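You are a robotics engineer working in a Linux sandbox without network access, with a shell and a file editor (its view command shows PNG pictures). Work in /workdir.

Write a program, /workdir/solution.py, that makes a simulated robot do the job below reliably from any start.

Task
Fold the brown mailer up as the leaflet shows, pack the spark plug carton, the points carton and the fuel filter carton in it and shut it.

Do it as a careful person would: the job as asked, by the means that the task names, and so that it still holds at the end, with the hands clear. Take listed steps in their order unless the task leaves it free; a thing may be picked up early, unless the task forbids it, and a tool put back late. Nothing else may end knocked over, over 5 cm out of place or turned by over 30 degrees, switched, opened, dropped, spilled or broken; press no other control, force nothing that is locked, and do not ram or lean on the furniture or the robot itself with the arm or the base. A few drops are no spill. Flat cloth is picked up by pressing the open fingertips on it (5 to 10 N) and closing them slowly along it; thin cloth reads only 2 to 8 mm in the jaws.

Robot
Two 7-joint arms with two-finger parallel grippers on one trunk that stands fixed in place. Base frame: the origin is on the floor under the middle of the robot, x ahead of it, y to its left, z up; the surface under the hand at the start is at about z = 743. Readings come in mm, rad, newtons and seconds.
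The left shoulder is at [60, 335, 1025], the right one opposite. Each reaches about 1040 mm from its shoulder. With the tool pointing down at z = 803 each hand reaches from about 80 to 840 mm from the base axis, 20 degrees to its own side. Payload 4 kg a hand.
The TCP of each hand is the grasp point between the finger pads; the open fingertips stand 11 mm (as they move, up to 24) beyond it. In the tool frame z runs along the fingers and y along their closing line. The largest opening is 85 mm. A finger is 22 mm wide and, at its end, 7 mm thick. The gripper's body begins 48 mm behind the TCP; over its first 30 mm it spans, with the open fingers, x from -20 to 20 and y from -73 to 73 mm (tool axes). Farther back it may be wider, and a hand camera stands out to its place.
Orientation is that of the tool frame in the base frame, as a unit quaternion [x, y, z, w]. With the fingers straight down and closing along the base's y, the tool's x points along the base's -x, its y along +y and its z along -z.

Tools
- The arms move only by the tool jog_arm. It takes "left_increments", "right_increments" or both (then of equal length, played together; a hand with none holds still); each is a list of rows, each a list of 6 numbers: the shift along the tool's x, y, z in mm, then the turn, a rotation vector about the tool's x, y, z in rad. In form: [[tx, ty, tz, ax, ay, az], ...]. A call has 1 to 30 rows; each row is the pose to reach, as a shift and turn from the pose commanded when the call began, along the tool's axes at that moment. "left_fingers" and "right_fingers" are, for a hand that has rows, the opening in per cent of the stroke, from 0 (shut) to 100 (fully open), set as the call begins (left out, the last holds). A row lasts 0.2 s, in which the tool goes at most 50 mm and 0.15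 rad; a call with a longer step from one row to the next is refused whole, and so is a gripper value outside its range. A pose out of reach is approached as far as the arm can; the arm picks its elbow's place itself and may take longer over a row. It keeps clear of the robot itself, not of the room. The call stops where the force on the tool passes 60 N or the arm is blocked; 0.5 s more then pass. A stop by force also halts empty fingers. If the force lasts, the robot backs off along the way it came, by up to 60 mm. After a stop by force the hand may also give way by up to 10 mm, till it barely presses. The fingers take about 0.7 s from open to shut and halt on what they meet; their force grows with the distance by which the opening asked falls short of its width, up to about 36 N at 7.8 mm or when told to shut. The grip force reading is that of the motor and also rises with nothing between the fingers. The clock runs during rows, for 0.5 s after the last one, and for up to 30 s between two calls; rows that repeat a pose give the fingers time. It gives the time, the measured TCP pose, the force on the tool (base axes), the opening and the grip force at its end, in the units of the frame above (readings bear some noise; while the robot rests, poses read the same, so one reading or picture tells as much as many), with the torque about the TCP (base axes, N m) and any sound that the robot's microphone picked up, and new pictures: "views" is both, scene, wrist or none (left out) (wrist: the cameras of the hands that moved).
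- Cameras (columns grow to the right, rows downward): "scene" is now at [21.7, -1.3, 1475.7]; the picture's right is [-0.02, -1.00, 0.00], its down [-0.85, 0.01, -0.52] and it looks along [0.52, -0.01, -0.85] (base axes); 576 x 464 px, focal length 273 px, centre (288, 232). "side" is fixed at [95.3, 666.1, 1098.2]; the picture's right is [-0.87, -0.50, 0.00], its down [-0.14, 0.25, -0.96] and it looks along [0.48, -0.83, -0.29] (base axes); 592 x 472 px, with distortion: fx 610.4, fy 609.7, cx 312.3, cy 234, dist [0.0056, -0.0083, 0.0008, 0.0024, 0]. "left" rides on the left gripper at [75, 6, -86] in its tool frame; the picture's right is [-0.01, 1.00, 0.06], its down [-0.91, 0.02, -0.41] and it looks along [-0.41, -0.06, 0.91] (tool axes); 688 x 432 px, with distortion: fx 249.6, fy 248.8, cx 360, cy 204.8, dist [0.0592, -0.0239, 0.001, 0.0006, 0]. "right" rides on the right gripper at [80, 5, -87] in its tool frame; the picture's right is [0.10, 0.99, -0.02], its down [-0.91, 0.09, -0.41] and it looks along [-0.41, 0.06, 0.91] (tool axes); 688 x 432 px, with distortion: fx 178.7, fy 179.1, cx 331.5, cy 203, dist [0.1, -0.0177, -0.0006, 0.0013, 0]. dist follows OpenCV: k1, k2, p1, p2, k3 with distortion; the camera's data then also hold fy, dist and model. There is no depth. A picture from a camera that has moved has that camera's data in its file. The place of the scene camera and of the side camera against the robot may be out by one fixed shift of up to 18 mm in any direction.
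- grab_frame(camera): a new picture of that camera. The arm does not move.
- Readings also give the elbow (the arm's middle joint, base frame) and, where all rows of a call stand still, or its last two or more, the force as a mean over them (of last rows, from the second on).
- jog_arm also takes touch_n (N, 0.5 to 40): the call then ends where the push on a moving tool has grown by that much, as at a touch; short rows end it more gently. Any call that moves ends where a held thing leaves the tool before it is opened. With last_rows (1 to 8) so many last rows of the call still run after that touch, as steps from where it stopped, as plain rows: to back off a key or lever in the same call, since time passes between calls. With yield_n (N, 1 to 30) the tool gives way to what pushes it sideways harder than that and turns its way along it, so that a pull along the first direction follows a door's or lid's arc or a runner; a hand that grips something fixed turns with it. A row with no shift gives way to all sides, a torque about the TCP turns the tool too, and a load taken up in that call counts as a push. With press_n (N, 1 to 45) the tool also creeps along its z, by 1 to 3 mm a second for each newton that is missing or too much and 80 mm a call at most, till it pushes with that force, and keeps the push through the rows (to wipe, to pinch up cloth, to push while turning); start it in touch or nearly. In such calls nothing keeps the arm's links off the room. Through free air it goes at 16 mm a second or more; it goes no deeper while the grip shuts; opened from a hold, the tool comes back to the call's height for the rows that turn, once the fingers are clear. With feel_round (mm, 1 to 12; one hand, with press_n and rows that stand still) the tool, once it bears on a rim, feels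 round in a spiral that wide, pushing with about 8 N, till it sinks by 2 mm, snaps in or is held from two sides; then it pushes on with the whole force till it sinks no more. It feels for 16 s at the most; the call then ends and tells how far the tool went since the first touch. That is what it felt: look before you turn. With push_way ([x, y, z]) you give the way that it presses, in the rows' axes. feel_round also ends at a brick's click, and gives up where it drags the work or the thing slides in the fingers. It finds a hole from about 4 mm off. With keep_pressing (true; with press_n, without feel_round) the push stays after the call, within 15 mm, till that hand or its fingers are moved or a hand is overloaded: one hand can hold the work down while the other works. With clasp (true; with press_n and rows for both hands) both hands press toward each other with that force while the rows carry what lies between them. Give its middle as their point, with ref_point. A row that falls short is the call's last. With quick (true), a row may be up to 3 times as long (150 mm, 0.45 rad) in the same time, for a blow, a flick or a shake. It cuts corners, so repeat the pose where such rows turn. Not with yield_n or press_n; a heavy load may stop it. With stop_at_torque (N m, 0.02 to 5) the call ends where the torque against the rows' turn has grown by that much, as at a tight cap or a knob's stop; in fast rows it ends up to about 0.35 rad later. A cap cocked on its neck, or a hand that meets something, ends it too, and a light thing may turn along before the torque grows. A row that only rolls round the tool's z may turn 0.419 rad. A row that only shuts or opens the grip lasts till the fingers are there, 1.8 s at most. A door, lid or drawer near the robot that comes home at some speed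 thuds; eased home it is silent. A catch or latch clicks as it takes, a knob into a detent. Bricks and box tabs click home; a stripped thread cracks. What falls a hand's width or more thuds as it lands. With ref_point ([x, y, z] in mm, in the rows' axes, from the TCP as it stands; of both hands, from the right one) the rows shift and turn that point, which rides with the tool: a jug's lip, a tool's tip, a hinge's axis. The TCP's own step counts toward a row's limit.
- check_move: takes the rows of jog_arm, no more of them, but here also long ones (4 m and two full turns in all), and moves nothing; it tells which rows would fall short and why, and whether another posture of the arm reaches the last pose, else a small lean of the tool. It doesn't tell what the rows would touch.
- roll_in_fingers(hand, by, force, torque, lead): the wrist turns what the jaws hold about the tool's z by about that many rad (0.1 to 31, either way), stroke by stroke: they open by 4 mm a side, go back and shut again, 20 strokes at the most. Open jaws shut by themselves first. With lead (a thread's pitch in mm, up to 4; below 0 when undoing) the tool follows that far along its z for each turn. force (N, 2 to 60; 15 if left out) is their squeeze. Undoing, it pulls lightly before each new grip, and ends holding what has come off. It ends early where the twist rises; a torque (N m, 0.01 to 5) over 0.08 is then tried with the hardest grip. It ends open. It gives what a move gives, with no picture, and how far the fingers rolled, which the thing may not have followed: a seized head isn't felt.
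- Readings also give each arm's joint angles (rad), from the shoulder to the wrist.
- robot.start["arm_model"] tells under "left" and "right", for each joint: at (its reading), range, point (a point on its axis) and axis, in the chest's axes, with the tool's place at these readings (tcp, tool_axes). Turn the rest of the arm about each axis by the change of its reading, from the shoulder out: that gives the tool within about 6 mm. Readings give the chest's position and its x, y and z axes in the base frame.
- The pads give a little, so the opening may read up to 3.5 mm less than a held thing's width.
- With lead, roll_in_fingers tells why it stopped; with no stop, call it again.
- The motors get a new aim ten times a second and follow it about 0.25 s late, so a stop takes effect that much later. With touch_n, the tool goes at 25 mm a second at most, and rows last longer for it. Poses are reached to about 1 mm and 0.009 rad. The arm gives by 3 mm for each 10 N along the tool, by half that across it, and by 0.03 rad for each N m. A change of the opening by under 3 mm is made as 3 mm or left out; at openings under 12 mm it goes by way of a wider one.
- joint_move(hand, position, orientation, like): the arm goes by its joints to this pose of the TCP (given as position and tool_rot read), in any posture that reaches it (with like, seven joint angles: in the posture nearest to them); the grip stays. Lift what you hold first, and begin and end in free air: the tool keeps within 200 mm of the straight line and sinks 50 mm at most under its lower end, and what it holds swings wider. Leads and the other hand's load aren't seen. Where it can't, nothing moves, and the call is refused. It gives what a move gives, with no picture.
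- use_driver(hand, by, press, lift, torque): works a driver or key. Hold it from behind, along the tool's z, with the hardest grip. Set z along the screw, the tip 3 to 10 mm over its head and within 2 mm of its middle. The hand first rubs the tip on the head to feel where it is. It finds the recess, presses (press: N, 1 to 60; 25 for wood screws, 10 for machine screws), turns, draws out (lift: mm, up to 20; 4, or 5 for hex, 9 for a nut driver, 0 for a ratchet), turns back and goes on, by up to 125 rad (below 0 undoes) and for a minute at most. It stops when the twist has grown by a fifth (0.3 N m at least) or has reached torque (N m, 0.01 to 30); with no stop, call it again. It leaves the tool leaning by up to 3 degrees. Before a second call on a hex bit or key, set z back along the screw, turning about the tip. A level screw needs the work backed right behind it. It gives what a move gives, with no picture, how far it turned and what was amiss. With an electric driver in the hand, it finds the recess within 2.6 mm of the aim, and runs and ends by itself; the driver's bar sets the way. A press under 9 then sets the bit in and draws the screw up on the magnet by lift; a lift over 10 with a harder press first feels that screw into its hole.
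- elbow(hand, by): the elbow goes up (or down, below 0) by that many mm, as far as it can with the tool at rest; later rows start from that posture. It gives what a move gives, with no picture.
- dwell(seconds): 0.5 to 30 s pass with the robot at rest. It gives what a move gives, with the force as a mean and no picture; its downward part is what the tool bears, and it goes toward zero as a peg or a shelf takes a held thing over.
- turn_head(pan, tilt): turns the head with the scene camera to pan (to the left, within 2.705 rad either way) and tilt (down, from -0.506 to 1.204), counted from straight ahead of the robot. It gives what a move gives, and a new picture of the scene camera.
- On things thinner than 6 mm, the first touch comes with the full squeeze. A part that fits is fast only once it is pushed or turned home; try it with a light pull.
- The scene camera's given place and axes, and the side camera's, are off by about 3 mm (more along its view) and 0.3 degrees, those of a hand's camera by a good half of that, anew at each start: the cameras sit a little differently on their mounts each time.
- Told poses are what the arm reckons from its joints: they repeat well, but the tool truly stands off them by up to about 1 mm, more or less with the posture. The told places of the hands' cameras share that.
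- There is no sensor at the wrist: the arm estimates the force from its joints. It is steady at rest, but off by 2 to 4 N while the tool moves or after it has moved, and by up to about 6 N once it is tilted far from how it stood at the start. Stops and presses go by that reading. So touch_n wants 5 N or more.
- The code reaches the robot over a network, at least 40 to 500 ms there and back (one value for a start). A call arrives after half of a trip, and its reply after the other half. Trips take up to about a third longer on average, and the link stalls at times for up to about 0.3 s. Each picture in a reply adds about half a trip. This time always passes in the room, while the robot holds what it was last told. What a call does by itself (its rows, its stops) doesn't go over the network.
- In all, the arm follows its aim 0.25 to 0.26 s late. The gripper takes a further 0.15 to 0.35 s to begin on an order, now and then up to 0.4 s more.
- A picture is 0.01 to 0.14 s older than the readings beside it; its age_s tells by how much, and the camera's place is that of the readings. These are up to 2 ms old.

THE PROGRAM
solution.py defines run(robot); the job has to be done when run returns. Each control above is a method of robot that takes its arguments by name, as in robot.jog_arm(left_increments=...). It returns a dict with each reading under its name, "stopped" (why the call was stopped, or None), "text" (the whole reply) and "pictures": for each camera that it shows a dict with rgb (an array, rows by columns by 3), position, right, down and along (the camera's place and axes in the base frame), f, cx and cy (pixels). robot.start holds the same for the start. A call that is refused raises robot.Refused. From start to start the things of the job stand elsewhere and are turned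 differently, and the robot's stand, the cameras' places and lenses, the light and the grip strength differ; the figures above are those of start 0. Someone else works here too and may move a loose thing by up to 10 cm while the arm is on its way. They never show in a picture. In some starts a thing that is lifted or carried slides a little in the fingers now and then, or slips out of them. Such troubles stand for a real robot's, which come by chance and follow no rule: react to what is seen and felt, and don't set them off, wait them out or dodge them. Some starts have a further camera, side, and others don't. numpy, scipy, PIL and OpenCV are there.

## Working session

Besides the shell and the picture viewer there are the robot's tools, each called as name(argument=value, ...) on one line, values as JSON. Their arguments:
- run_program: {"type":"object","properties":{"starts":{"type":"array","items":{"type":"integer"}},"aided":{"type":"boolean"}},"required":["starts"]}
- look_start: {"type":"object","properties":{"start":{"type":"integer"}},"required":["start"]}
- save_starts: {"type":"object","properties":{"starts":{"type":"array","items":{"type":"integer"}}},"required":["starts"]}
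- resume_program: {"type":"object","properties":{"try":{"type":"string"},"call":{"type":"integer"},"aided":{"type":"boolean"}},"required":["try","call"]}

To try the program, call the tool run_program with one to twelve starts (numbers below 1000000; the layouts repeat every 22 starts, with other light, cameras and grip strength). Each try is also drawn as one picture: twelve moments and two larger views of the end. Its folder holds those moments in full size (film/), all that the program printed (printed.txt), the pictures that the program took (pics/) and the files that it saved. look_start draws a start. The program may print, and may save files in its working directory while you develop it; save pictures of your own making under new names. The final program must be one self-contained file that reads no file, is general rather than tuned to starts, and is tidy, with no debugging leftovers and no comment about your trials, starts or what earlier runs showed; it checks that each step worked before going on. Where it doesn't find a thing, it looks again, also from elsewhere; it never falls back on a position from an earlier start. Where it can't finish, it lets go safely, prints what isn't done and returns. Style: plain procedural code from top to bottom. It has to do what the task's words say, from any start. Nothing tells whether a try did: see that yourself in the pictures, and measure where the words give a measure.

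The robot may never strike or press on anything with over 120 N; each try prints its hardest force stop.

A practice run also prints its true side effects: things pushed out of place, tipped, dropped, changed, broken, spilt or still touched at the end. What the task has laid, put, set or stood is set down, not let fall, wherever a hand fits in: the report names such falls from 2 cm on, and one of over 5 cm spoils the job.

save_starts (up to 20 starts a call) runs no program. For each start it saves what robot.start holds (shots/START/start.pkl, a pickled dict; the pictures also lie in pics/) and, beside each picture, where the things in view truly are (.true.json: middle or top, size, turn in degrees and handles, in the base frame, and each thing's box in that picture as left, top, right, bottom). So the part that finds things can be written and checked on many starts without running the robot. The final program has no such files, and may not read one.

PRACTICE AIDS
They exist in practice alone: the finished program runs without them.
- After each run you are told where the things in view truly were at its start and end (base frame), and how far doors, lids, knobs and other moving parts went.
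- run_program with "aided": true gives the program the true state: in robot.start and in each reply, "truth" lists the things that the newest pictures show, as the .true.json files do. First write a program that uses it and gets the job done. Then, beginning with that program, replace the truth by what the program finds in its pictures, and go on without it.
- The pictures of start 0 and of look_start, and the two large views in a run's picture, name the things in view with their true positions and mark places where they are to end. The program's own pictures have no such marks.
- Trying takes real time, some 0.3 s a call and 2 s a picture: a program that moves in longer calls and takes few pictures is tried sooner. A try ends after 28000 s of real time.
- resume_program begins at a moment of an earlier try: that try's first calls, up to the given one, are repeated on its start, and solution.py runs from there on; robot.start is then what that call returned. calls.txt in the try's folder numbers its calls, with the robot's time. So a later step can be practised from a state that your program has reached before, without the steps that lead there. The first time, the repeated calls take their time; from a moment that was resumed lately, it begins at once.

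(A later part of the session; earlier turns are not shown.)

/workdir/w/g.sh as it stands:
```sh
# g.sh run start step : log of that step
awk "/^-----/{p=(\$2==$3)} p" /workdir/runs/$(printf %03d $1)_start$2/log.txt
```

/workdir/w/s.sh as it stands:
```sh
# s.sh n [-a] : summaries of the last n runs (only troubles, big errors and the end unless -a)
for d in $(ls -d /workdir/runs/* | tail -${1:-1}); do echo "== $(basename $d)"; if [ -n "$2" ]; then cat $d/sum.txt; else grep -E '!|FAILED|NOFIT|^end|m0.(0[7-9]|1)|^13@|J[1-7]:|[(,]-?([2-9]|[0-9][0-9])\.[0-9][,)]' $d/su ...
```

run_program(starts=[3,8,9,10,11,12,15,19], aided=true)

```text
start 3: the program ran to its end; ended at 982 s after 550 calls; force stops 0; side effects: none; picture: runs/063_start3/film.png
truly, at the start (base frame, mm): brown mailer middle [504.0, -95.0, 736.0], turned -61.0 degrees; spark plug carton middle [685.0, -265.0, 748.0], turned -114.0 degrees; brown mailer inside top [507.0, -93.0, 738.0], turned -61.0 degrees; points carton middle [758.0, 365.0, 747.0], turned 172.0 degrees; fuel filter carton middle [452.0, -339.0, 748.0], turned 142.0 degrees; brown mailer left back ear middle [520.0, 51.0, 736.0], turned to 0.0 degrees (shut 90.0, open 0.0); brown mailer left lid wing middle [602.0, 81.0, 736.0], turned to 0.0 degrees (shut 90.0, open 0.0); brown mailer left inner wall middle [412.0, 73.0, 736.0], turned to 0.0 degrees (shut 90.0, open 0.0); brown mailer left wall top middle [427.0, 46.0, 736.0], turned to 0.0 degrees (shut 90.0, open 0.0); brown mailer left outer wall middle [443.0, 17.0, 736.0], turned to -0.0 degrees (shut 90.0, open 0.0); brown mailer right front ear middle [487.0, -240.0, 736.0], turned to -0.0 degrees (shut 90.0, open 0.0); brown mailer right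 wall top middle [580.0, -235.0, 736.0], turned to 0.0 degrees (shut 90.0, open 0.0); brown mailer right outer wall middle [565.0, -207.0, 736.0], turned to -0.0 degrees (shut 90.0, open 0.0); brown mailer right inner wall middle [595.0, -263.0, 736.0], turned to 0.0 degrees (shut 90.0, open 0.0); brown mailer lid middle [653.0, -14.0, 736.0], turned to -0.0 degrees (shut 90.0, open 0.0); brown mailer front wall middle [429.0, -136.0, 736.0], turned to 0.0 degrees (shut 90.0, open 0.0)
truly, at the end (base frame, mm): brown mailer right wall top middle [529.0, 118.0, 794.0], turned to 92.8 degrees (shut 90.0, open 0.0); brown mailer left wall top middle [531.0, -73.0, 794.0], turned to 94.2 degrees (shut 90.0, open 0.0); brown mailer right outer wall middle [529.0, 121.0, 766.0], turned to 89.5 degrees (shut 90.0, open 0.0); brown mailer left outer wall middle [531.0, -76.0, 766.0], turned to 89.5 degrees (shut 90.0, open 0.0); brown mailer right lid wing middle [528.0, 107.0, 771.0], turned to 97.1 degrees (shut 90.0, open 0.0); brown mailer right inner wall middle [529.0, 114.0, 766.0], turned to 86.5 degrees (shut 90.0, open 0.0); brown mailer left lid wing middle [530.0, -62.0, 771.0], turned to 98.1 degrees (shut 90.0, open 0.0); brown mailer left inner wall middle [531.0, -69.0, 765.0], turned to 85.0 degrees (shut 90.0, open 0.0); brown mailer lid middle [529.0, 22.0, 792.0], turned to 91.3 degrees (shut 90.0, open 0.0); brown mailer back wall middle [474.0, 22.0, 766.0], turned to 91.1 degrees (shut 90.0, open 0.0); brown mailer tuck flap middle [584.0, 23.0, 764.0], turned to 88.2 degrees (shut 90.0, open 0.0); brown mailer front wall middle [587.0, 23.0, 765.0], turned to 89.3 degrees (shut 90.0, open 0.0)
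truly, parts that move: brown mailer left back ear turns from 90 (shut) to 0 (open) degrees: 0 at the start, -78 to 163 on the way, 89.5 at the end; brown mailer left lid wing turns from 90 (shut) to 0 (open) degrees: 0 at the start, -0.2 to 172 on the way, 98.1 at the end; brown mailer left inner wall turns from 90 (shut) to 0 (open) degrees: 0 at the start, 0 to 108.1 on the way, 85 at the end; brown mailer left wall top turns from 90 (shut) to 0 (open) degrees: 0 at the start, 0 to 98.4 on the way, 94.2 at the end; brown mailer left outer wall turns from 90 (shut) to 0 (open) degrees: -0 at the start, -0 to 90.5 on the way, 89.5 at the end; brown mailer right front ear turns from 90 (shut) to 0 (open) degrees: -0 at the start, -77.3 to 161.1 on the way, 89.5 at the end; brown mailer right wall top turns from 90 (shut) to 0 (open) degrees: 0 at the start, 0 to 94 on the way, 92.8 at the end; brown mailer right outer wall turns from 90 (shut) to 0 (open) degrees: -0 at the start, -0.1 to 90.6 on the way, 89.5 at the end

start 8: the program ran to its end; ended at 913 s after 536 calls; force stops 0; side effects: none; picture: runs/063_start8/film.png
truly, at the start (base frame, mm): brown mailer middle [538.0, -173.0, 740.0], turned -74.0 degrees; spark plug carton middle [742.0, 176.0, 750.0], turned 104.0 degrees; brown mailer inside top [542.0, -172.0, 741.0], turned -74.0 degrees; points carton middle [685.0, -485.0, 750.0], turned -130.0 degrees; fuel filter carton middle [451.0, -415.0, 751.0], turned 141.0 degrees; brown mailer left front ear middle [424.0, -80.0, 740.0], turned to -0.0 degrees (shut 90.0, open 0.0); brown mailer left inner wall middle [485.0, 12.0, 740.0], turned to 0.0 degrees (shut 90.0, open 0.0); brown mailer left wall top middle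 [494.0, -19.0, 740.0], turned to 0.0 degrees (shut 90.0, open 0.0); brown mailer right inner wall middle [590.0, -357.0, 740.0], turned to 0.0 degrees (shut 90.0, open 0.0); brown mailer left outer wall middle [503.0, -50.0, 740.0], turned to -0.0 degrees (shut 90.0, open 0.0); brown mailer right wall top middle [582.0, -326.0, 740.0], turned to 0.0 degrees (shut 90.0, open 0.0); brown mailer right front ear middle [490.0, -311.0, 740.0], turned to -0.0 degrees (shut 90.0, open 0.0); brown mailer right outer wall middle [573.0, -295.0, 740.0], turned to -0.0 degrees (shut 90.0, open 0.0); brown mailer left back ear middle [586.0, -34.0, 740.0], turned to 0.0 degrees (shut 90.0, open 0.0); brown mailer front wall middle [456.0, -196.0, 740.0], turned to 0.0 degrees (shut 90.0, open 0.0); brown mailer right back ear middle [652.0, -265.0, 740.0], turned to 0.0 degrees (shut 90.0, open 0.0)
truly, at the end (base frame, mm): brown mailer middle [535.0, -60.0, 740.0], turned 87.0 degrees; brown mailer right wall top middle [539.0, 35.0, 798.0], turned to 92.7 degrees (shut 90.0, open 0.0); brown mailer left wall top middle [531.0, -155.0, 798.0], turned to 93.7 degrees (shut 90.0, open 0.0); brown mailer right outer wall middle [540.0, 38.0, 769.0], turned to 89.5 degrees (shut 90.0, open 0.0); brown mailer left outer wall middle [531.0, -158.0, 769.0], turned to 89.5 degrees (shut 90.0, open 0.0); brown mailer right lid wing middle [539.0, 24.0, 774.0], turned to 97.6 degrees (shut 90.0, open 0.0); brown mailer left lid wing middle [531.0, -144.0, 774.0], turned to 97.0 degrees (shut 90.0, open 0.0); brown mailer right inner wall middle [539.0, 31.0, 769.0], turned to 86.6 degrees (shut 90.0, open 0.0); brown mailer left inner wall middle [531.0, -151.0, 769.0], turned to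 85.6 degrees (shut 90.0, open 0.0); brown mailer lid middle [535.0, -60.0, 796.0], turned to 91.2 degrees (shut 90.0, open 0.0); brown mailer back wall middle [479.0, -57.0, 769.0], turned to 91.2 degrees (shut 90.0, open 0.0); brown mailer tuck flap middle [589.0, -62.0, 768.0], turned to 88.4 degrees (shut 90.0, open 0.0); brown mailer front wall middle [592.0, -63.0, 769.0], turned to 89.2 degrees (shut 90.0, open 0.0)
truly, parts that move: brown mailer left front ear turns from 90 (shut) to 0 (open) degrees: -0 at the start, -78.3 to 164 on the way, 89.5 at the end; brown mailer left inner wall turns from 90 (shut) to 0 (open) degrees: 0 at the start, 0 to 108.8 on the way, 85.6 at the end; brown mailer left wall top turns from 90 (shut) to 0 (open) degrees: 0 at the start, 0 to 95.4 on the way, 93.7 at the end; brown mailer right inner wall turns from 90 (shut) to 0 (open) degrees: 0 at the start, 0 to 110 on the way, 86.6 at the end; brown mailer left outer wall turns from 90 (shut) to 0 (open) degrees: -0 at the start, -0.1 to 90.5 on the way, 89.5 at the end; brown mailer right wall top turns from 90 (shut) to 0 (open) degrees: 0 at the start, 0 to 94 on the way, 92.7 at the end; brown mailer right front ear turns from 90 (shut) to 0 (open) degrees: -0 at the start, -78.3 to 162.4 on the way, 89.5 at the end; brown mailer right outer wall turns from 90 (shut) to 0 (open) degrees: -0 at the start, -0.3 to 90.5 on the way, 89.5 at the end

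start 9: the program ran to its end; ended at 1187 s after 602 calls; force stops 0; side effects: none; picture: runs/063_start9/film.png
truly, at the start (base frame, mm): brown mailer middle [501.0, -200.0, 735.0], turned -97.0 degrees; spark plug carton middle [648.0, -537.0, 746.0], turned -98.0 degrees; brown mailer inside top [505.0, -201.0, 737.0], turned -97.0 degrees; points carton middle [642.0, -419.0, 746.0], turned -22.0 degrees; fuel filter carton middle [496.0, 112.0, 747.0], turned -106.0 degrees; brown mailer right inner wall middle [477.0, -390.0, 735.0], turned to 0.0 degrees (shut 90.0, open 0.0); brown mailer right wall top middle [481.0, -359.0, 735.0], turned to 0.0 degrees (shut 90.0, open 0.0); brown mailer left front ear middle [432.0, -71.0, 735.0], turned to -0.0 degrees (shut 90.0, open 0.0); brown mailer right outer wall middle [485.0, -327.0, 735.0], turned to -0.0 degrees (shut 90.0, open 0.0); brown mailer right front ear middle [403.0, -309.0, 735.0], turned to -0.0 degrees (shut 90.0, open 0.0); brown mailer left inner wall middle [524.0, -10.0, 735.0], turned to 0.0 degrees (shut 90.0, open 0.0); brown mailer left wall top middle [520.0, -42.0, 735.0], turned to 0.0 degrees (shut 90.0, open 0.0); brown mailer left outer wall middle [516.0, -74.0, 735.0], turned to -0.0 degrees (shut 90.0, open 0.0); brown mailer right back ear middle [570.0, -329.0, 735.0], turned to 0.0 degrees (shut 90.0, open 0.0); brown mailer front wall middle [416.0, -190.0, 735.0], turned to 0.0 degrees (shut 90.0, open 0.0); brown mailer right lid wing middle [657.0, -328.0, 735.0], turned to 0.0 degrees (shut 90.0, open 0.0)
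truly, at the end (base frame, mm): brown mailer right wall top middle [536.0, 1.0, 793.0], turned to 92.5 degrees (shut 90.0, open 0.0); brown mailer left wall top middle [539.0, -189.0, 793.0], turned to 94.0 degrees (shut 90.0, open 0.0); brown mailer right outer wall middle [536.0, 5.0, 765.0], turned to 89.5 degrees (shut 90.0, open 0.0); brown mailer left outer wall middle [539.0, -192.0, 765.0], turned to 89.5 degrees (shut 90.0, open 0.0); brown mailer right lid wing middle [536.0, -10.0, 770.0], turned to 99.0 degrees (shut 90.0, open 0.0); brown mailer left lid wing middle [538.0, -178.0, 770.0], turned to 97.6 degrees (shut 90.0, open 0.0); brown mailer right inner wall middle [536.0, -3.0, 765.0], turned to 86.8 degrees (shut 90.0, open 0.0); brown mailer left inner wall middle [539.0, -185.0, 765.0], turned to 85.3 degrees (shut 90.0, open 0.0); brown mailer lid middle [537.0, -94.0, 791.0], turned to 91.3 degrees (shut 90.0, open 0.0); brown mailer back wall middle [481.0, -95.0, 765.0], turned to 91.0 degrees (shut 90.0, open 0.0); brown mailer tuck flap middle [591.0, -93.0, 763.0], turned to 88.2 degrees (shut 90.0, open 0.0); brown mailer front wall middle [594.0, -93.0, 764.0], turned to 89.3 degrees (shut 90.0, open 0.0); leaflet middle [876.0, -180.0, 867.0], turned -97.0 degrees
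truly, parts that move: brown mailer right inner wall turns from 90 (shut) to 0 (open) degrees: 0 at the start, 0 to 109.7 on the way, 86.8 at the end; brown mailer right wall top turns from 90 (shut) to 0 (open) degrees: 0 at the start, 0 to 98.9 on the way, 92.5 at the end; brown mailer left front ear turns from 90 (shut) to 0 (open) degrees: -0 at the start, -78.3 to 163.1 on the way, 89.5 at the end; brown mailer right outer wall turns from 90 (shut) to 0 (open) degrees: -0 at the start, -0 to 90.5 on the way, 89.5 at the end; brown mailer right front ear turns from 90 (shut) to 0 (open) degrees: -0 at the start, -78.3 to 161.9 on the way, 89.5 at the end; brown mailer left inner wall turns from 90 (shut) to 0 (open) degrees: 0 at the start, 0 to 102.7 on the way, 85.3 at the end; brown mailer left wall top turns from 90 (shut) to 0 (open) degrees: 0 at the start, -0.1 to 97.2 on the way, 94 at the end; brown mailer left outer wall turns from 90 (shut) to 0 (open) degrees: -0 at the start, -0 to 90.5 on the way, 89.5 at the end

start 10: the program ran to its end; ended at 1049 s after 521 calls; force stops 0; side effects: none; picture: runs/063_start10/film.png
truly, at the start (base frame, mm): brown mailer middle [495.0, -49.0, 734.0], turned 70.0 degrees; spark plug carton middle [347.0, -426.0, 745.0], turned 25.0 degrees; brown mailer inside top [492.0, -48.0, 735.0], turned 70.0 degrees; points carton middle [548.0, 372.0, 743.0], turned -121.0 degrees; fuel filter carton middle [355.0, -267.0, 745.0], turned -55.0 degrees; brown mailer right outer wall middle [539.0, 71.0, 734.0], turned to -0.0 degrees (shut 90.0, open 0.0); brown mailer right wall top middle [550.0, 101.0, 734.0], turned to 0.0 degrees (shut 90.0, open 0.0); brown mailer right inner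 wall middle [560.0, 131.0, 734.0], turned to 0.0 degrees (shut 90.0, open 0.0); brown mailer right back ear middle [457.0, 92.0, 734.0], turned to 0.0 degrees (shut 90.0, open 0.0); brown mailer right front ear middle [615.0, 35.0, 734.0], turned to -0.0 degrees (shut 90.0, open 0.0); brown mailer back wall middle [415.0, -20.0, 734.0], turned to -0.0 degrees (shut 90.0, open 0.0); brown mailer right lid wing middle [372.0, 110.0, 734.0], turned to 0.0 degrees (shut 90.0, open 0.0); brown mailer left inner wall middle [430.0, -230.0, 734.0], turned to 0.0 degrees (shut 90.0, open 0.0); brown mailer front wall middle [576.0, -78.0, 734.0], turned to 0.0 degrees (shut 90.0, open 0.0); brown mailer left front ear middle [534.0, -191.0, 734.0], turned to -0.0 degrees (shut 90.0, open 0.0); brown mailer left wall top middle [441.0, -200.0, 734.0], turned to 0.0 degrees (shut 90.0, open 0.0)
truly, at the end (base frame, mm): brown mailer right wall top middle [532.0, 79.0, 791.0], turned to 94.3 degrees (shut 90.0, open 0.0); brown mailer left wall top middle [528.0, -111.0, 791.0], turned to 94.7 degrees (shut 90.0, open 0.0); brown mailer right outer wall middle [532.0, 83.0, 763.0], turned to 89.5 degrees (shut 90.0, open 0.0); brown mailer left outer wall middle [528.0, -114.0, 763.0], turned to 89.5 degrees (shut 90.0, open 0.0); brown mailer right lid wing middle [532.0, 68.0, 768.0], turned to 98.3 degrees (shut 90.0, open 0.0); brown mailer right inner wall middle [532.0, 75.0, 763.0], turned to 84.9 degrees (shut 90.0, open 0.0); brown mailer left lid wing middle [528.0, -100.0, 768.0], turned to 98.0 degrees (shut 90.0, open 0.0); brown mailer left inner wall middle [528.0, -107.0, 763.0], turned to 84.5 degrees (shut 90.0, open 0.0); brown mailer lid middle [530.0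, -16.0, 789.0], turned to 91.2 degrees (shut 90.0, open 0.0); brown mailer back wall middle [474.0, -15.0, 763.0], turned to 91.2 degrees (shut 90.0, open 0.0); brown mailer tuck flap middle [584.0, -17.0, 761.0], turned to 88.4 degrees (shut 90.0, open 0.0); brown mailer front wall middle [587.0, -17.0, 762.0], turned to 89.2 degrees (shut 90.0, open 0.0); leaflet middle [808.0, -76.0, 865.0], turned -95.0 degrees
truly, parts that move: brown mailer right outer wall turns from 90 (shut) to 0 (open) degrees: -0 at the start, -0 to 90.5 on the way, 89.5 at the end; brown mailer right wall top turns from 90 (shut) to 0 (open) degrees: 0 at the start, 0 to 94.4 on the way, 94.3 at the end; brown mailer right inner wall turns from 90 (shut) to 0 (open) degrees: 0 at the start, 0 to 109.5 on the way, 84.9 at the end; brown mailer right back ear turns from 90 (shut) to 0 (open) degrees: 0 at the start, -78.7 to 163.2 on the way, 89.5 at the end; brown mailer right front ear turns from 90 (shut) to 0 (open) degrees: -0 at the start, -77.7 to 161.5 on the way, 89.5 at the end; brown mailer back wall turns from 90 (shut) to 0 (open) degrees: -0 at the start, -0 to 161 on the way, 91.2 at the end; brown mailer right lid wing turns from 90 (shut) to 0 (open) degrees: 0 at the start, -0.4 to 172 on the way, 98.3 at the end; brown mailer left inner wall turns from 90 (shut) to 0 (open) degrees: 0 at the start, 0 to 107.3 on the way, 84.5 at the end

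start 11: the program ran to its end; ended at 1014 s after 518 calls; force stops 0; side effects: none; picture: runs/063_start11/film.png
truly, at the start (base frame, mm): brown mailer middle [636.0, 143.0, 740.0], turned 100.0 degrees; spark plug carton middle [610.0, -351.0, 751.0], turned -149.0 degrees; brown mailer inside top [632.0, 142.0, 741.0], turned 100.0 degrees; points carton middle [683.0, 461.0, 750.0], turned -107.0 degrees; fuel filter carton middle [568.0, -197.0, 751.0], turned -28.0 degrees; brown mailer right inner wall middle [604.0, 332.0, 740.0], turned to 0.0 degrees (shut 90.0, open 0.0); brown mailer right wall top middle [609.0, 300.0, 740.0], turned to 0.0 degrees (shut 90.0, open 0.0); brown mailer right back ear middle [533.0, 247.0, 740.0], turned to 0.0 degrees (shut 90.0, open 0.0); brown mailer right outer wall middle [615.0, 268.0, 740.0], turned to -0.0 degrees (shut 90.0, open 0.0); brown mailer right lid wing middle [450.0, 221.0, 740.0], turned to 0.0 degrees (shut 90.0, open 0.0); brown mailer left lid wing middle [486.0, 7.0, 740.0], turned to 0.0 degrees (shut 90.0, open 0.0); brown mailer left back ear middle [573.0, 10.0, 740.0], turned to 0.0 degrees (shut 90.0, open 0.0); brown mailer left inner wall middle [668.0, -46.0, 740.0], turned to 0.0 degrees (shut 90.0, open 0.0); brown mailer left wall top middle [663.0, -15.0, 740.0], turned to 0.0 degrees (shut 90.0, open 0.0); brown mailer right front ear middle [699.0, 275.0, 740.0], turned to -0.0 degrees (shut 90.0, open 0.0); brown mailer left outer wall middle [657.0, 17.0, 740.0], turned to -0.0 degrees (shut 90.0, open 0.0)
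truly, at the end (base frame, mm): brown mailer right wall top middle [528.0, 120.0, 798.0], turned to 92.8 degrees (shut 90.0, open 0.0); brown mailer left wall top middle [544.0, -69.0, 798.0], turned to 93.6 degrees (shut 90.0, open 0.0); brown mailer right outer wall middle [528.0, 124.0, 769.0], turned to 89.5 degrees (shut 90.0, open 0.0); brown mailer left outer wall middle [545.0, -73.0, 769.0], turned to 89.5 degrees (shut 90.0, open 0.0); brown mailer right lid wing middle [529.0, 109.0, 775.0], turned to 97.7 degrees (shut 90.0, open 0.0); brown mailer right inner wall middle [528.0, 117.0, 769.0], turned to 86.5 degrees (shut 90.0, open 0.0); brown mailer left lid wing middle [543.0, -58.0, 775.0], turned to 99.1 degrees (shut 90.0, open 0.0); brown mailer left inner wall middle [544.0, -66.0, 769.0], turned to 85.7 degrees (shut 90.0, open 0.0); brown mailer right front ear middle [560.0, 123.0, 768.0], turned to 89.5 degrees (shut 90.0, open 0.0); brown mailer lid middle [536.0, 25.0, 796.0], turned to 91.2 degrees (shut 90.0, open 0.0); brown mailer back wall middle [481.0, 21.0, 769.0], turned to 91.2 degrees (shut 90.0, open 0.0); brown mailer tuck flap middle [590.0, 30.0, 768.0], turned to 88.3 degrees (shut 90.0, open 0.0); brown mailer front wall middle [593.0, 30.0, 769.0], turned to 89.2 degrees (shut 90.0, open 0.0); leaflet middle [930.0, -19.0, 871.0], turned -99.0 degrees
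truly, parts that move: brown mailer right inner wall turns from 90 (shut) to 0 (open) degrees: 0 at the start, 0 to 110.7 on the way, 86.5 at the end; brown mailer right wall top turns from 90 (shut) to 0 (open) degrees: 0 at the start, 0 to 94 on the way, 92.8 at the end; brown mailer right back ear turns from 90 (shut) to 0 (open) degrees: 0 at the start, -78 to 162.2 on the way, 89.5 at the end; brown mailer right outer wall turns from 90 (shut) to 0 (open) degrees: -0 at the start, -0 to 90.5 on the way, 89.5 at the end; brown mailer right lid wing turns from 90 (shut) to 0 (open) degrees: 0 at the start, -0.3 to 172 on the way, 97.7 at the end; brown mailer left lid wing turns from 90 (shut) to 0 (open) degrees: 0 at the start, 0 to 172 on the way, 99.1 at the end; brown mailer left back ear turns from 90 (shut) to 0 (open) degrees: 0 at the start, -78 to 161.7 on the way, 89.5 at the end; brown mailer left inner wall turns from 90 (shut) to 0 (open) degrees: 0 at the start, 0 to 109.2 on the way, 85.7 at the end

start 12: the program ran to its end; ended at 906 s after 515 calls; force stops 0; side effects: none; picture: runs/063_start12/film.png
truly, at the start (base frame, mm): brown mailer middle [652.0, -52.0, 743.0], turned 60.0 degrees; spark plug carton middle [735.0, -290.0, 753.0], turned 34.0 degrees; brown mailer inside top [649.0, -50.0, 744.0], turned 60.0 degrees; points carton middle [635.0, -404.0, 753.0], turned -71.0 degrees; fuel filter carton middle [539.0, 237.0, 753.0], turned 108.0 degrees; brown mailer right lid wing middle [558.0, 126.0, 743.0], turned to 0.0 degrees (shut 90.0, open 0.0); brown mailer tuck flap middle [435.0, 72.0, 743.0], turned to -0.0 degrees (shut 90.0, open 0.0); brown mailer lid middle [505.0, 32.0, 743.0],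 turned to -0.0 degrees (shut 90.0, open 0.0); brown mailer right back ear middle [639.0, 93.0, 743.0], turned to 0.0 degrees (shut 90.0, open 0.0); brown mailer left inner wall middle [557.0, -219.0, 743.0], turned to 0.0 degrees (shut 90.0, open 0.0); brown mailer left wall top middle [573.0, -191.0, 743.0], turned to 0.0 degrees (shut 90.0, open 0.0); brown mailer back wall middle [578.0, -10.0, 743.0], turned to -0.0 degrees (shut 90.0, open 0.0); brown mailer left outer wall middle [589.0, -163.0, 743.0], turned to -0.0 degrees (shut 90.0, open 0.0); brown mailer left front ear middle [665.0, -198.0, 743.0], turned to -0.0 degrees (shut 90.0, open 0.0); brown mailer right outer wall middle [715.0, 58.0, 743.0], turned to -0.0 degrees (shut 90.0, open 0.0); brown mailer right wall top middle [732.0, 86.0, 743.0], turned to 0.0 degrees (shut 90.0, open 0.0)
truly, at the end (base frame, mm): brown mailer middle [532.0, -15.0, 743.0], turned 87.0 degrees; brown mailer right wall top middle [537.0, 80.0, 801.0], turned to 93.6 degrees (shut 90.0, open 0.0); brown mailer left wall top middle [527.0, -110.0, 801.0], turned to 93.4 degrees (shut 90.0, open 0.0); brown mailer right outer wall middle [537.0, 83.0, 772.0], turned to 89.5 degrees (shut 90.0, open 0.0); brown mailer left outer wall middle [527.0, -114.0, 772.0], turned to 89.5 degrees (shut 90.0, open 0.0); brown mailer right lid wing middle [536.0, 69.0, 778.0], turned to 97.8 degrees (shut 90.0, open 0.0); brown mailer left lid wing middle [527.0, -99.0, 778.0], turned to 97.9 degrees (shut 90.0, open 0.0); brown mailer right inner wall middle [536.0, 76.0, 772.0], turned to 85.7 degrees (shut 90.0, open 0.0); brown mailer left inner wall middle [527.0, -107.0, 772.0], turned to 85.9 degrees (shut 90.0, open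 0.0); brown mailer lid middle [531.0, -15.0, 799.0], turned to 91.3 degrees (shut 90.0, open 0.0); brown mailer back wall middle [476.0, -12.0, 772.0], turned to 91.1 degrees (shut 90.0, open 0.0); brown mailer tuck flap middle [585.0, -18.0, 771.0], turned to 88.3 degrees (shut 90.0, open 0.0); brown mailer front wall middle [588.0, -18.0, 772.0], turned to 89.3 degrees (shut 90.0, open 0.0); leaflet middle [937.0, -94.0, 874.0], turned -95.0 degrees
truly, parts that move: brown mailer right lid wing turns from 90 (shut) to 0 (open) degrees: 0 at the start, 0 to 172 on the way, 97.8 at the end; brown mailer tuck flap turns from 90 (shut) to 0 (open) degrees: -0 at the start, -1.4 to 114.4 on the way, 88.3 at the end; brown mailer lid turns from 90 (shut) to 0 (open) degrees: -0 at the start, -83.3 to 91.3 on the way, 91.3 at the end; brown mailer right back ear turns from 90 (shut) to 0 (open) degrees: 0 at the start, -78.6 to 165.1 on the way, 89.5 at the end; brown mailer left inner wall turns from 90 (shut) to 0 (open) degrees: 0 at the start, 0 to 108.4 on the way, 85.9 at the end; brown mailer left wall top turns from 90 (shut) to 0 (open) degrees: 0 at the start, 0 to 98.3 on the way, 93.4 at the end; brown mailer back wall turns from 90 (shut) to 0 (open) degrees: -0 at the start, -0 to 161.1 on the way, 91.1 at the end; brown mailer left outer wall turns from 90 (shut) to 0 (open) degrees: -0 at the start, -0 to 90.5 on the way, 89.5 at the end

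start 15: the program ran to its end; ended at 1033 s after 556 calls; force stops 0; side effects: none; picture: runs/063_start15/film.png
truly, at the start (base frame, mm): brown mailer middle [455.0, 42.0, 748.0], turned -131.0 degrees; spark plug carton middle [436.0, -268.0, 759.0], turned -34.0 degrees; brown mailer inside top [458.0, 40.0, 749.0], turned -131.0 degrees; points carton middle [524.0, 440.0, 759.0], turned -120.0 degrees; fuel filter carton middle [606.0, -278.0, 759.0], turned -107.0 degrees; brown mailer right lid wing middle [513.0, -151.0, 748.0], turned to 0.0 degrees (shut 90.0, open 0.0); brown mailer left front ear middle [469.0, 188.0, 748.0], turned to -0.0 degrees (shut 90.0, open 0.0); brown mailer right back ear middle [440.0, -104.0, 748.0], turned to 0.0 degrees (shut 90.0, open 0.0); brown mailer left inner wall middle [580.0, 187.0, 748.0], turned to 0.0 degrees (shut 90.0, open 0.0); brown mailer left wall top middle [559.0, 163.0, 748.0], turned to 0.0 degrees (shut 90.0, open 0.0); brown mailer left outer wall middle [538.0, 139.0, 748.0], turned to -0.0 degrees (shut 90.0, open 0.0); brown mailer lid middle [583.0, -68.0, 748.0], turned to -0.0 degrees (shut 90.0, open 0.0); brown mailer tuck flap middle [644.0, -121.0, 748.0], turned to -0.0 degrees (shut 90.0, open 0.0); brown mailer right inner wall middle [330.0, -103.0, 748.0], turned to 0.0 degrees (shut 90.0, open 0.0); brown mailer right wall top middle [350.0, -79.0, 748.0], turned to 0.0 degrees (shut 90.0, open 0.0); brown mailer right outer wall middle [372.0, -54.0, 748.0], turned to -0.0 degrees (shut 90.0, open 0.0)
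truly, at the end (base frame, mm): brown mailer middle [522.0, 80.0, 748.0], turned 88.0 degrees; brown mailer left wall top middle [519.0, -15.0, 805.0], turned to 93.4 degrees (shut 90.0, open 0.0); brown mailer right wall top middle [525.0, 175.0, 805.0], turned to 94.8 degrees (shut 90.0, open 0.0); brown mailer left outer wall middle [519.0, -18.0, 777.0], turned to 89.5 degrees (shut 90.0, open 0.0); brown mailer right outer wall middle [525.0, 179.0, 777.0], turned to 89.5 degrees (shut 90.0, open 0.0); brown mailer left lid wing middle [519.0, -4.0, 782.0], turned to 97.5 degrees (shut 90.0, open 0.0); brown mailer right lid wing middle [524.0, 164.0, 782.0], turned to 98.1 degrees (shut 90.0, open 0.0); brown mailer left inner wall middle [519.0, -11.0, 777.0], turned to 85.9 degrees (shut 90.0, open 0.0); brown mailer right inner wall middle [525.0, 171.0, 777.0], turned to 84.5 degrees (shut 90.0, open 0.0); brown mailer lid middle [521.0, 80.0, 803.0], turned to 91.2 degrees (shut 90.0, open 0.0); brown mailer back wall middle [466.0, 82.0, 777.0], turned to 91.2 degrees (shut 90.0, open 0.0); brown mailer tuck flap middle [576.0, 78.0, 775.0], turned to 88.3 degrees (shut 90.0, open 0.0); brown mailer front wall middle [579.0, 78.0, 776.0], turned to 89.2 degrees (shut 90.0, open 0.0); leaflet middle [826.0, 156.0, 879.0], turned -82.0 degrees
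truly, parts that move: brown mailer right lid wing turns from 90 (shut) to 0 (open) degrees: 0 at the start, -0.5 to 172 on the way, 98.1 at the end; brown mailer left front ear turns from 90 (shut) to 0 (open) degrees: -0 at the start, -77.9 to 163.2 on the way, 89.5 at the end; brown mailer right back ear turns from 90 (shut) to 0 (open) degrees: 0 at the start, -78.2 to 161.4 on the way, 89.5 at the end; brown mailer left inner wall turns from 90 (shut) to 0 (open) degrees: 0 at the start, 0 to 107.7 on the way, 85.9 at the end; brown mailer left wall top turns from 90 (shut) to 0 (open) degrees: 0 at the start, 0 to 98.2 on the way, 93.4 at the end; brown mailer left outer wall turns from 90 (shut) to 0 (open) degrees: -0 at the start, -0 to 90.5 on the way, 89.5 at the end; brown mailer lid turns from 90 (shut) to 0 (open) degrees: -0 at the start, -83.3 to 91.2 on the way, 91.2 at the end; brown mailer tuck flap turns from 90 (shut) to 0 (open) degrees: -0 at the start, -1.4 to 113.6 on the way, 88.3 at the end

start 19: the program ran to its end; ended at 308 s after 234 calls; force stops 0; side effects: none; picture: runs/063_start19/film.png
truly, at the start (base frame, mm): brown mailer middle [625.0, 1.0, 734.0], turned 88.0 degrees; spark plug carton middle [628.0, 432.0, 744.0], turned 163.0 degrees; brown mailer inside top [621.0, 1.0, 736.0], turned 88.0 degrees; points carton middle [882.0, -221.0, 745.0], turned 72.0 degrees; fuel filter carton middle [601.0, -294.0, 745.0], turned 161.0 degrees; brown mailer right back ear middle [544.0, 123.0, 734.0], turned to 0.0 degrees (shut 90.0, open 0.0); brown mailer right lid wing middle [458.0, 114.0, 734.0], turned to 0.0 degrees (shut 90.0, open 0.0); brown mailer right wall top middle [629.0, 161.0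, 734.0], turned to 0.0 degrees (shut 90.0, open 0.0); brown mailer right outer wall middle [628.0, 128.0, 734.0], turned to -0.0 degrees (shut 90.0, open 0.0); brown mailer right inner wall middle [630.0, 192.0, 734.0], turned to 0.0 degrees (shut 90.0, open 0.0); brown mailer back wall middle [539.0, 3.0, 734.0], turned to -0.0 degrees (shut 90.0, open 0.0); brown mailer lid middle [455.0, 6.0, 734.0], turned to -0.0 degrees (shut 90.0, open 0.0); brown mailer right front ear middle [712.0, 118.0, 734.0], turned to -0.0 degrees (shut 90.0, open 0.0); brown mailer tuck flap middle [375.0, 8.0, 734.0], turned to -0.0 degrees (shut 90.0, open 0.0); brown mailer left back ear middle [537.0, -116.0, 734.0], turned to 0.0 degrees (shut 90.0, open 0.0); brown mailer left inner wall middle [619.0, -191.0, 734.0], turned to 0.0 degrees (shut 90.0, open 0.0)
truly, at the end (base frame, mm): brown mailer middle [565.0, 63.0, 734.0], turned 90.0 degrees; spark plug carton middle [656.0, 432.0, 744.0], turned 163.0 degrees; brown mailer inside top [561.0, 63.0, 736.0], turned 90.0 degrees; points carton middle [882.0, -221.0, 745.0], turned 72.0 degrees; fuel filter carton middle [656.0, -300.0, 745.0], turned 163.0 degrees; brown mailer right inner wall middle [565.0, 255.0, 734.0], turned to 0.0 degrees (shut 90.0, open 0.0); brown mailer left inner wall middle [565.0, -128.0, 734.0], turned to 0.0 degrees (shut 90.0, open 0.0); brown mailer right wall top middle [565.0, 223.0, 734.0], turned to 0.0 degrees (shut 90.0, open 0.0); brown mailer left wall top middle [565.0, -96.0, 734.0], turned to 0.1 degrees (shut 90.0, open 0.0); brown mailer right outer wall middle [565.0, 191.0, 734.0], turned to 0.0 degrees (shut 90.0, open 0.0); brown mailer left outer wall middle [565.0,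 -64.0, 734.0], turned to -0.0 degrees (shut 90.0, open 0.0); brown mailer right back ear middle [481.0, 183.0, 734.0], turned to -0.0 degrees (shut 90.0, open 0.0); brown mailer right front ear middle [649.0, 183.0, 734.0], turned to 0.0 degrees (shut 90.0, open 0.0); brown mailer left back ear middle [480.0, -56.0, 734.0], turned to 0.0 degrees (shut 90.0, open 0.0); brown mailer left front ear middle [649.0, -57.0, 734.0], turned to 0.0 degrees (shut 90.0, open 0.0); brown mailer right lid wing middle [395.0, 172.0, 734.0], turned to 0.0 degrees (shut 90.0, open 0.0)
truly, parts that move: brown mailer right back ear turns from 90 (shut) to 0 (open) degrees: 0 at the start, 0 to 0 on the way, -0 at the end; brown mailer right lid wing turns from 90 (shut) to 0 (open) degrees: 0 at the start, 0 to 0 on the way, 0 at the end; brown mailer right wall top turns from 90 (shut) to 0 (open) degrees: 0 at the start, 0 to 0 on the way, 0 at the end; brown mailer right outer wall turns from 90 (shut) to 0 (open) degrees: -0 at the start, -0 to -0 on the way, 0 at the end; brown mailer right inner wall turns from 90 (shut) to 0 (open) degrees: 0 at the start, 0 to 0 on the way, 0 at the end; brown mailer back wall turns from 90 (shut) to 0 (open) degrees: -0 at the start, -0 to -0 on the way, 0 at the end; brown mailer lid turns from 90 (shut) to 0 (open) degrees: -0 at the start, -0 to -0 on the way, -0 at the end; brown mailer right front ear turns from 90 (shut) to 0 (open) degrees: -0 at the start, -0 to -0 on the way, 0 at the end
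```

```bash
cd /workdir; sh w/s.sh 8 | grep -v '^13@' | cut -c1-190
```

```text
== 063_start10
0@0 lay the blank re rEL377 rJ4:0.04 m0.02 err(-0.5,0.0,-0.2,-0.4)  
2@117 back wall lJ4:0.11 rEL378 m0.01 err(-1.0,0.0,-0.2,-0.2) front=92/93 back=91/91 lid=-38/-39 Rbe=-43/-44 Lbe=-45/-44 
10@405 pack the spark p rEL375 rJ4:0.05 m0.02 err(-1.0,0.0,-0.2,-0.4) front=90/90 back=90/90 lid=-40/-39 
end Rwing=98 Lwing=98 s-58,2,14 p16,26,12 f14,-22,14
== 063_start11
end Rwing=98 Lwing=99 s-58,3,14 p15,27,13 f14,-24,14
== 063_start12
2@128 back wall lEL402 lJ4:0.12 rEL378 m0.04 err(-1.0,0.0,0.3,-0.2) front=92/92 back=90/90 lid=-38/-38 Rbe=-44/-43 Lbe=-40/-43 
end Rwing=98 Lwing=98 s-58,2,13 p15,26,13 f15,-20,13
== 063_start15
0@0 lay the blank re lEL399 rEL380 rJ6:0.01 m0.01 err(-0.5,-0.5,-0.4,-0.2)  
end Rwing=98 Lwing=98 s-54,7,14 p16,26,14 f15,-22,14
== 063_start19
   ! 71 m0.05 err(0.0,-1.0,-0.2,-0.2)  Broke off trying to lay the blank ready: a move fell short: out of reach
   ! 75 m0.05 err(0.0,-1.0,-0.2,-0.2)  The right hand could not draw back: a move fell short: out of reach
   ! 79 m0.05 err(0.0,-1.0,-0.2,-0.2)  Did not manage to lay the blank ready.
   ! 130 m0.05 err(0.0,-0.5,-0.2,0.0)  Broke off trying to lay the blank ready: a move fell short: out of reach
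   ! 134 m0.05 err(0.0,-0.5,-0.2,0.0)  The right hand could not draw back: a move fell short: out of reach
   ! 138 m0.05 err(0.0,-0.5,-0.2,0.0)  Did not manage to lay the blank ready.
   ! 174 m0.05 err(0.0,-0.5,-0.2,-0.2)  Broke off trying to lay the blank ready: a move fell short: out of reach
   ! 178 m0.05 err(0.0,-0.5,-0.2,-0.2)  The right hand could not draw back: a move fell short: out of reach
   ! 182 m0.05 err(0.0,-0.5,-0.2,-0.2)  Did not manage to lay the blank ready.
   ! 218 m0.05 err(0.0,-1.0,-0.2,-0.2)  Broke off trying to lay the blank ready: a move fell short: out of reach
   ! 222 m0.05 err(0.0,-1.0,-0.2,-0.2)  The right hand could not draw back: a move fell short: out of reach
   ! 226 m0.05 err(0.0,-1.0,-0.2,-0.2)  Did not manage to lay the blank ready.
0@0 lay the blank re rEL396 rJ4:0.03 rJ6:-0.01 m0.05 err(0.0,-1.0,-0.2,-0.2)  FAILED gave up
end Rbe=-0 Rwing=0 Rtop=0 Router=0 Rinner=0 back=0 lid=-0 Rfe=0 tuck=-0 Lbe=0 Linner=0 Lwing=0 Ltop=0 Louter=-0 Lfe=0 front=0 s369,-91,10 p-284,-317,11 f-363,-91,11
== 063_start3
end Lwing=98 Rwing=97 s-57,1,15 p16,27,14 f15,-24,15
== 063_start8
end Lwing=97 Rwing=98 s-57,2,13 p15,26,13 f14,-23,14
== 063_start9
0@0 lay the blank re lJ4:0.00 lJ6:-0.01 rEL382 m0.02 err(-0.5,-0.5,-0.4,-0.6)  
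   ! 564 m0.02 err(0.0,0.0,-0.4,-0.2) front=89/89 back=90/91 lid=84/91 Did not manage to shut the lid.
end Rwing=99 Lwing=98 s-57,4,14 p15,25,14 f16,-22,15
```

```bash
cd /workdir && sh w/g.sh 63 19 0 | grep -E '^(6[0-9]|7[0-5]) ' | cut -c1-230; for s in 9 10 15; do echo $s; grep -E 'J[1-7]=' runs/063_start$s/log.txt | cut -c1-170; done; sh w/g.sh 63 9 13 | cut -c1-150 | sed -n '18,60p'; cat w/off.py
```

```text
60 slide_str:856 l(123,94,73) F(1,-1,-1) r(-115,38,72) F(1,-1,-2)  
61 survey:504 l(247,15,231) F(1,-1,0) r(-252,12,230) F(2,-1,0)  
65 true_up_c:597 r(-330,4,230) F(2,-1,3)  
66 true_up_c:599 l(-30,20,199) F(3,-2,0)  
68 true_up_c:599 l(30,21,199) F(-1,-1,-2)  
70 true_up_c:597 l(308,5,230) F(2,-1,-2)  
71 true_up_c:599 r(25,21,200) F(2,-1,1) J4=0.11 J6=2.04 right hand out of reach, approached as far as the arm can: row 12 (row 12: joint 6 at its end (1 is at the shoulder); short by 5.0 mm and 0.017 rad) 
74 withdraw:1320 l(308,26,264) F(1,0,-1)  
75 withdraw:1320 r(24,20,202) F(2,0,2) J4=0.07 J6=2.05 right hand out of reach, approached as far as the arm can: row 1 (row 1: joint 6 at its end (1 is at the shoulder); short by 8.0 mm and 0.0 rad) 
9
98 true_up_c:599 l(-32,19,198) F(1,2,3) J4=0.04 J6=2.05  
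546 shut_lid:1255 l(14,-27,78) F(-2,-4,4) g41/3 J4=0.15 J6=1.92  lid=69
580 shut_lid:1255 l(14,-25,77) F(-1,-1,2) g40/0 J4=0.18 J6=1.92  
10
25 hover_ove:670 r(-260,122,116) F(-1,-1,0) g85/0 J4=2.41  
27 hover_ove:670 r(-274,118,62) F(-2,0,1) g85/0 J4=2.50  
124 fold_back:965 l(45,297,25) F(0,-1,0) J4=2.40  
125 fold_back:967 l(45,298,-55) F(0,-2,0) J4=2.42  
409 hover_ove:670 r(-416,237,62) F(-1,2,0) g85/0 J4=2.48  
15
121 true_up_c:599 r(30,21,199) F(1,0,1) J6=2.04  
550 shut_lid:1259 l(14,-23,67) F(0,1,1)  
551 shut_lid:1260 l(14,-42,58) F(1,1,9)  lid=91 tuck=88
552 shut_lid:1261 l(14,-42,58) F(2,1,10) r(-103,-11,58) F(0,1,30)  
553 shut_lid:1262 l(15,-36,94) F(-1,-1,-2)  
554 let_go:890 r(-104,-11,67) F(-2,1,0)  
555 let_go:891 r(-104,-11,158) F(-3,0,1)  
556 close_vie:552 l(270,-29,228) F(0,0,-1) r(-230,-21,230) F(-4,0,1)  
557 go:483 l(270,-27,229) F(-1,-1,0) r(-230,-21,230) F(-3,0,2)  
558 go:483 l(270,-27,229) F(-1,-1,0) r(-230,-21,230) F(-3,0,2)  
559 close_vie:556 l(190,139,270) F(0,0,1) r(-191,140,270) F(-3,-1,1) EL-383  
562 close_vie:556 l(178,11,160) F(0,0,-1) r(-179,11,159) F(-3,1,3)  
   fit m0.02 err(0.0,0.0,-0.4,-0.2) front=89/89 back=90/91 lid=84/91
##    ! 564 m0.02 err(0.0,0.0,-0.4,-0.2) front=89/89 back=90/91 lid=84/91 Did not manage to shut the lid.
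566 snap:1434 l[876,-180,867,-97,0]
567 shut_lid:1239 r(-104,-10,69) F(-3,0,1)  
568 shut_lid:1241 r(-104,-10,58) F(-3,3,16)  
569 press:203 r(-104,-10,58) F(0,4,30)  
570 press:203 r(-104,-10,58) F(0,-1,28)  
571 press:203 r(-104,-10,58) F(0,1,33)  
572 shut_lid:1245 l(17,-25,96) F(1,2,0)  
573 shut_lid:1247 l(14,7,99) F(0,1,0)  
574 shut_lid:1251 l(14,-9,102) F(0,-1,0) g20/0  
575 shut_lid:1251 l(14,-20,103) F(0,2,0) g40/0  
576 shut_lid:1251 l(13,-29,102) F(1,1,-1) g58/0  
577 shut_lid:1254 l(13,-30,96) F(0,0,-1) g58/0  
578 shut_lid:1254 l(13,-25,94) F(-1,0,1) g50/0  
579 shut_lid:1254 l(13,-20,93) F(0,0,1) g40/0  
580 shut_lid:1255 l(14,-25,77) F(-1,-1,2) g40/0 J4=0.18 J6=1.92  
581 shut_lid:1256 l(13,-33,77) F(0,0,2) g54/0  
582 shut_lid:1257 l(13,-40,66) F(0,0,1) g54/0  
583 shut_lid:1258 l(13,-22,69) F(0,0,1) g20/0  
584 shut_lid:1259 l(14,-22,68) F(0,0,-1)  
585 shut_lid:1260 l(14,-40,58) F(1,3,9)  
586 shut_lid:1261 l(14,-40,58) F(1,3,9) r(-104,-11,58) F(0,1,33)  
587 shut_lid:1262 l(14,-34,95) F(-1,0,-1)  
588 let_go:890 r(-104,-11,67) F(-2,0,1)  
589 let_go:891 r(-104,-11,158) F(-1,0,-1)  
590 close_vie:552 l(269,-26,229) F(0,1,-1) r(-231,-20,230) F(-2,1,3)  
591 go:483 l(269,-27,230) F(1,2,-2) r(-231,-20,230) F(-2,2,3)  
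592 go:483 l(269,-27,230) F(1,2,-2) r(-231,-20,230) F(-2,2,3)  
593 close_vie:556 l(190,140,269) F(-1,-1,-1) r(-189,140,270) F(-2,-1,1) EL-381  
596 close_vie:556 l(179,11,160) F(1,2,1) r(-181,11,159) F(-3,0,2)  
   fit m0.03 err(0.5,-0.5,-0.4,-0.2) front=89/89 back=90/91 lid=91/91
import pickle,sys,time,glob,json
exec(''.join(open(f).read() for f in sorted(glob.glob('/workdir/p/*.py'))))
def key(k): return k if isinstance(k, str) else 'RL'[k[1] < 0] + {'front ear': 'fe', 'back ear': 'be'}.get(k[0], k[0])
def load(f):
    p=json.load(open(f[:-4]+'.json')); p['rgb']=cv2.imread(f)[:,:,::-1]; return p
def case(d,i):
    n,before,folds,after,T,devs=pickle.load(open(d+'/fits.pkl','rb'))[i]
    state.update({'mailer':dict(before),'height felt':True}); V=[]; F=[]
    for cam,pos,total,st in devs:
        f=[f for f in glob.glob(f'{d}/pics/*_{cam}.png') if np.abs(np.array(json.load(open(f[:-4]+'.json'))['position'])-pos).max()<0.2 and cv2.imread(f).astype(int).sum()==total][0]
        state.update(st); V.append(make_view(cam,load(f))); F.append(f)
    for v,f in zip(V,F):
        p=load(f); v['bgr']=cv2.undistort(cv2.imread(f),np.array([[p['f'],0,p['cx']],[0,p['fy'],p['cy']],[0,0,1]]),np.array(p['dist']))
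    t=T['brown mailer']; true={'x':t['centre'][0],'y':t['centre'][1],'z':after['z'],'yaw':t['yaw'],**{k:T[key(k)]['now'] if key(k) in T else after.get(k,0) for k in PANELS if k!='floor'}}
    return V,folds,after,true
def show(V,m,ev=None):
    rows=[]
    for v in V:
        e=card_evidence(v); a=v['bgr'].copy(); b=np.dstack([e*0,np.clip(-e,0,1)*160,np.clip(e,0,1)*220]).astype(np.uint8)
        c,_=cv2.findContours(silhouette(v,mailer_solids(m)),cv2.RETR_LIST,cv2.CHAIN_APPROX_NONE); cv2.drawContours(b,c,-1,(255,255,255),1)
        rows.append(np.vstack([a,b]))
    return np.hstack(rows)
if __name__=='__main__': exec(sys.argv[1])
```

```bash
cd /workdir && python w/off.py "
for d,i in (('063_start9',-2),('063_start9',-1),('063_start8',-1),('063_start15',-1),('062_start6',-1)):
    V,folds,after,true=case('runs/'+d,i); E=[card_evidence(v) for v in V]
    b=agreement(V,E,mailer_solids({**after,'lid':91}))
    print(d,[int(agreement(V,E,mailer_solids({**after,'lid':a}))-b) for a in (70,76,80,84,88,91,94)],[int(agreement(V,E,mailer_solids({**after,'lid':91,'tuck':a}))-b) for a in (64,75,85,90,100)])
    if i==-2: cv2.imwrite('w/a.png',cv2.resize(show(V,after),None,fx=.6,fy=.6))
"
```

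```text
063_start9 [-5621, -2560, -759, 10, 0, 0, 0] [-3554, -546, 0, 0, 0]
063_start9 [-5642, -2648, -806, -8, 0, 0, 0] [-3688, -660, 0, 0, 0]
063_start8 [-5787, -2831, -1144, -82, 0, 0, 0] [-2293, -462, 0, 0, 0]
063_start15 [-5045, -2356, -872, -37, 0, 0, 0] [-2916, -434, 0, 0, 0]
062_start6 [-6357, -2991, -1036, -172, 0, 0, 0] [-2520, -482, 0, 0, 0]
```

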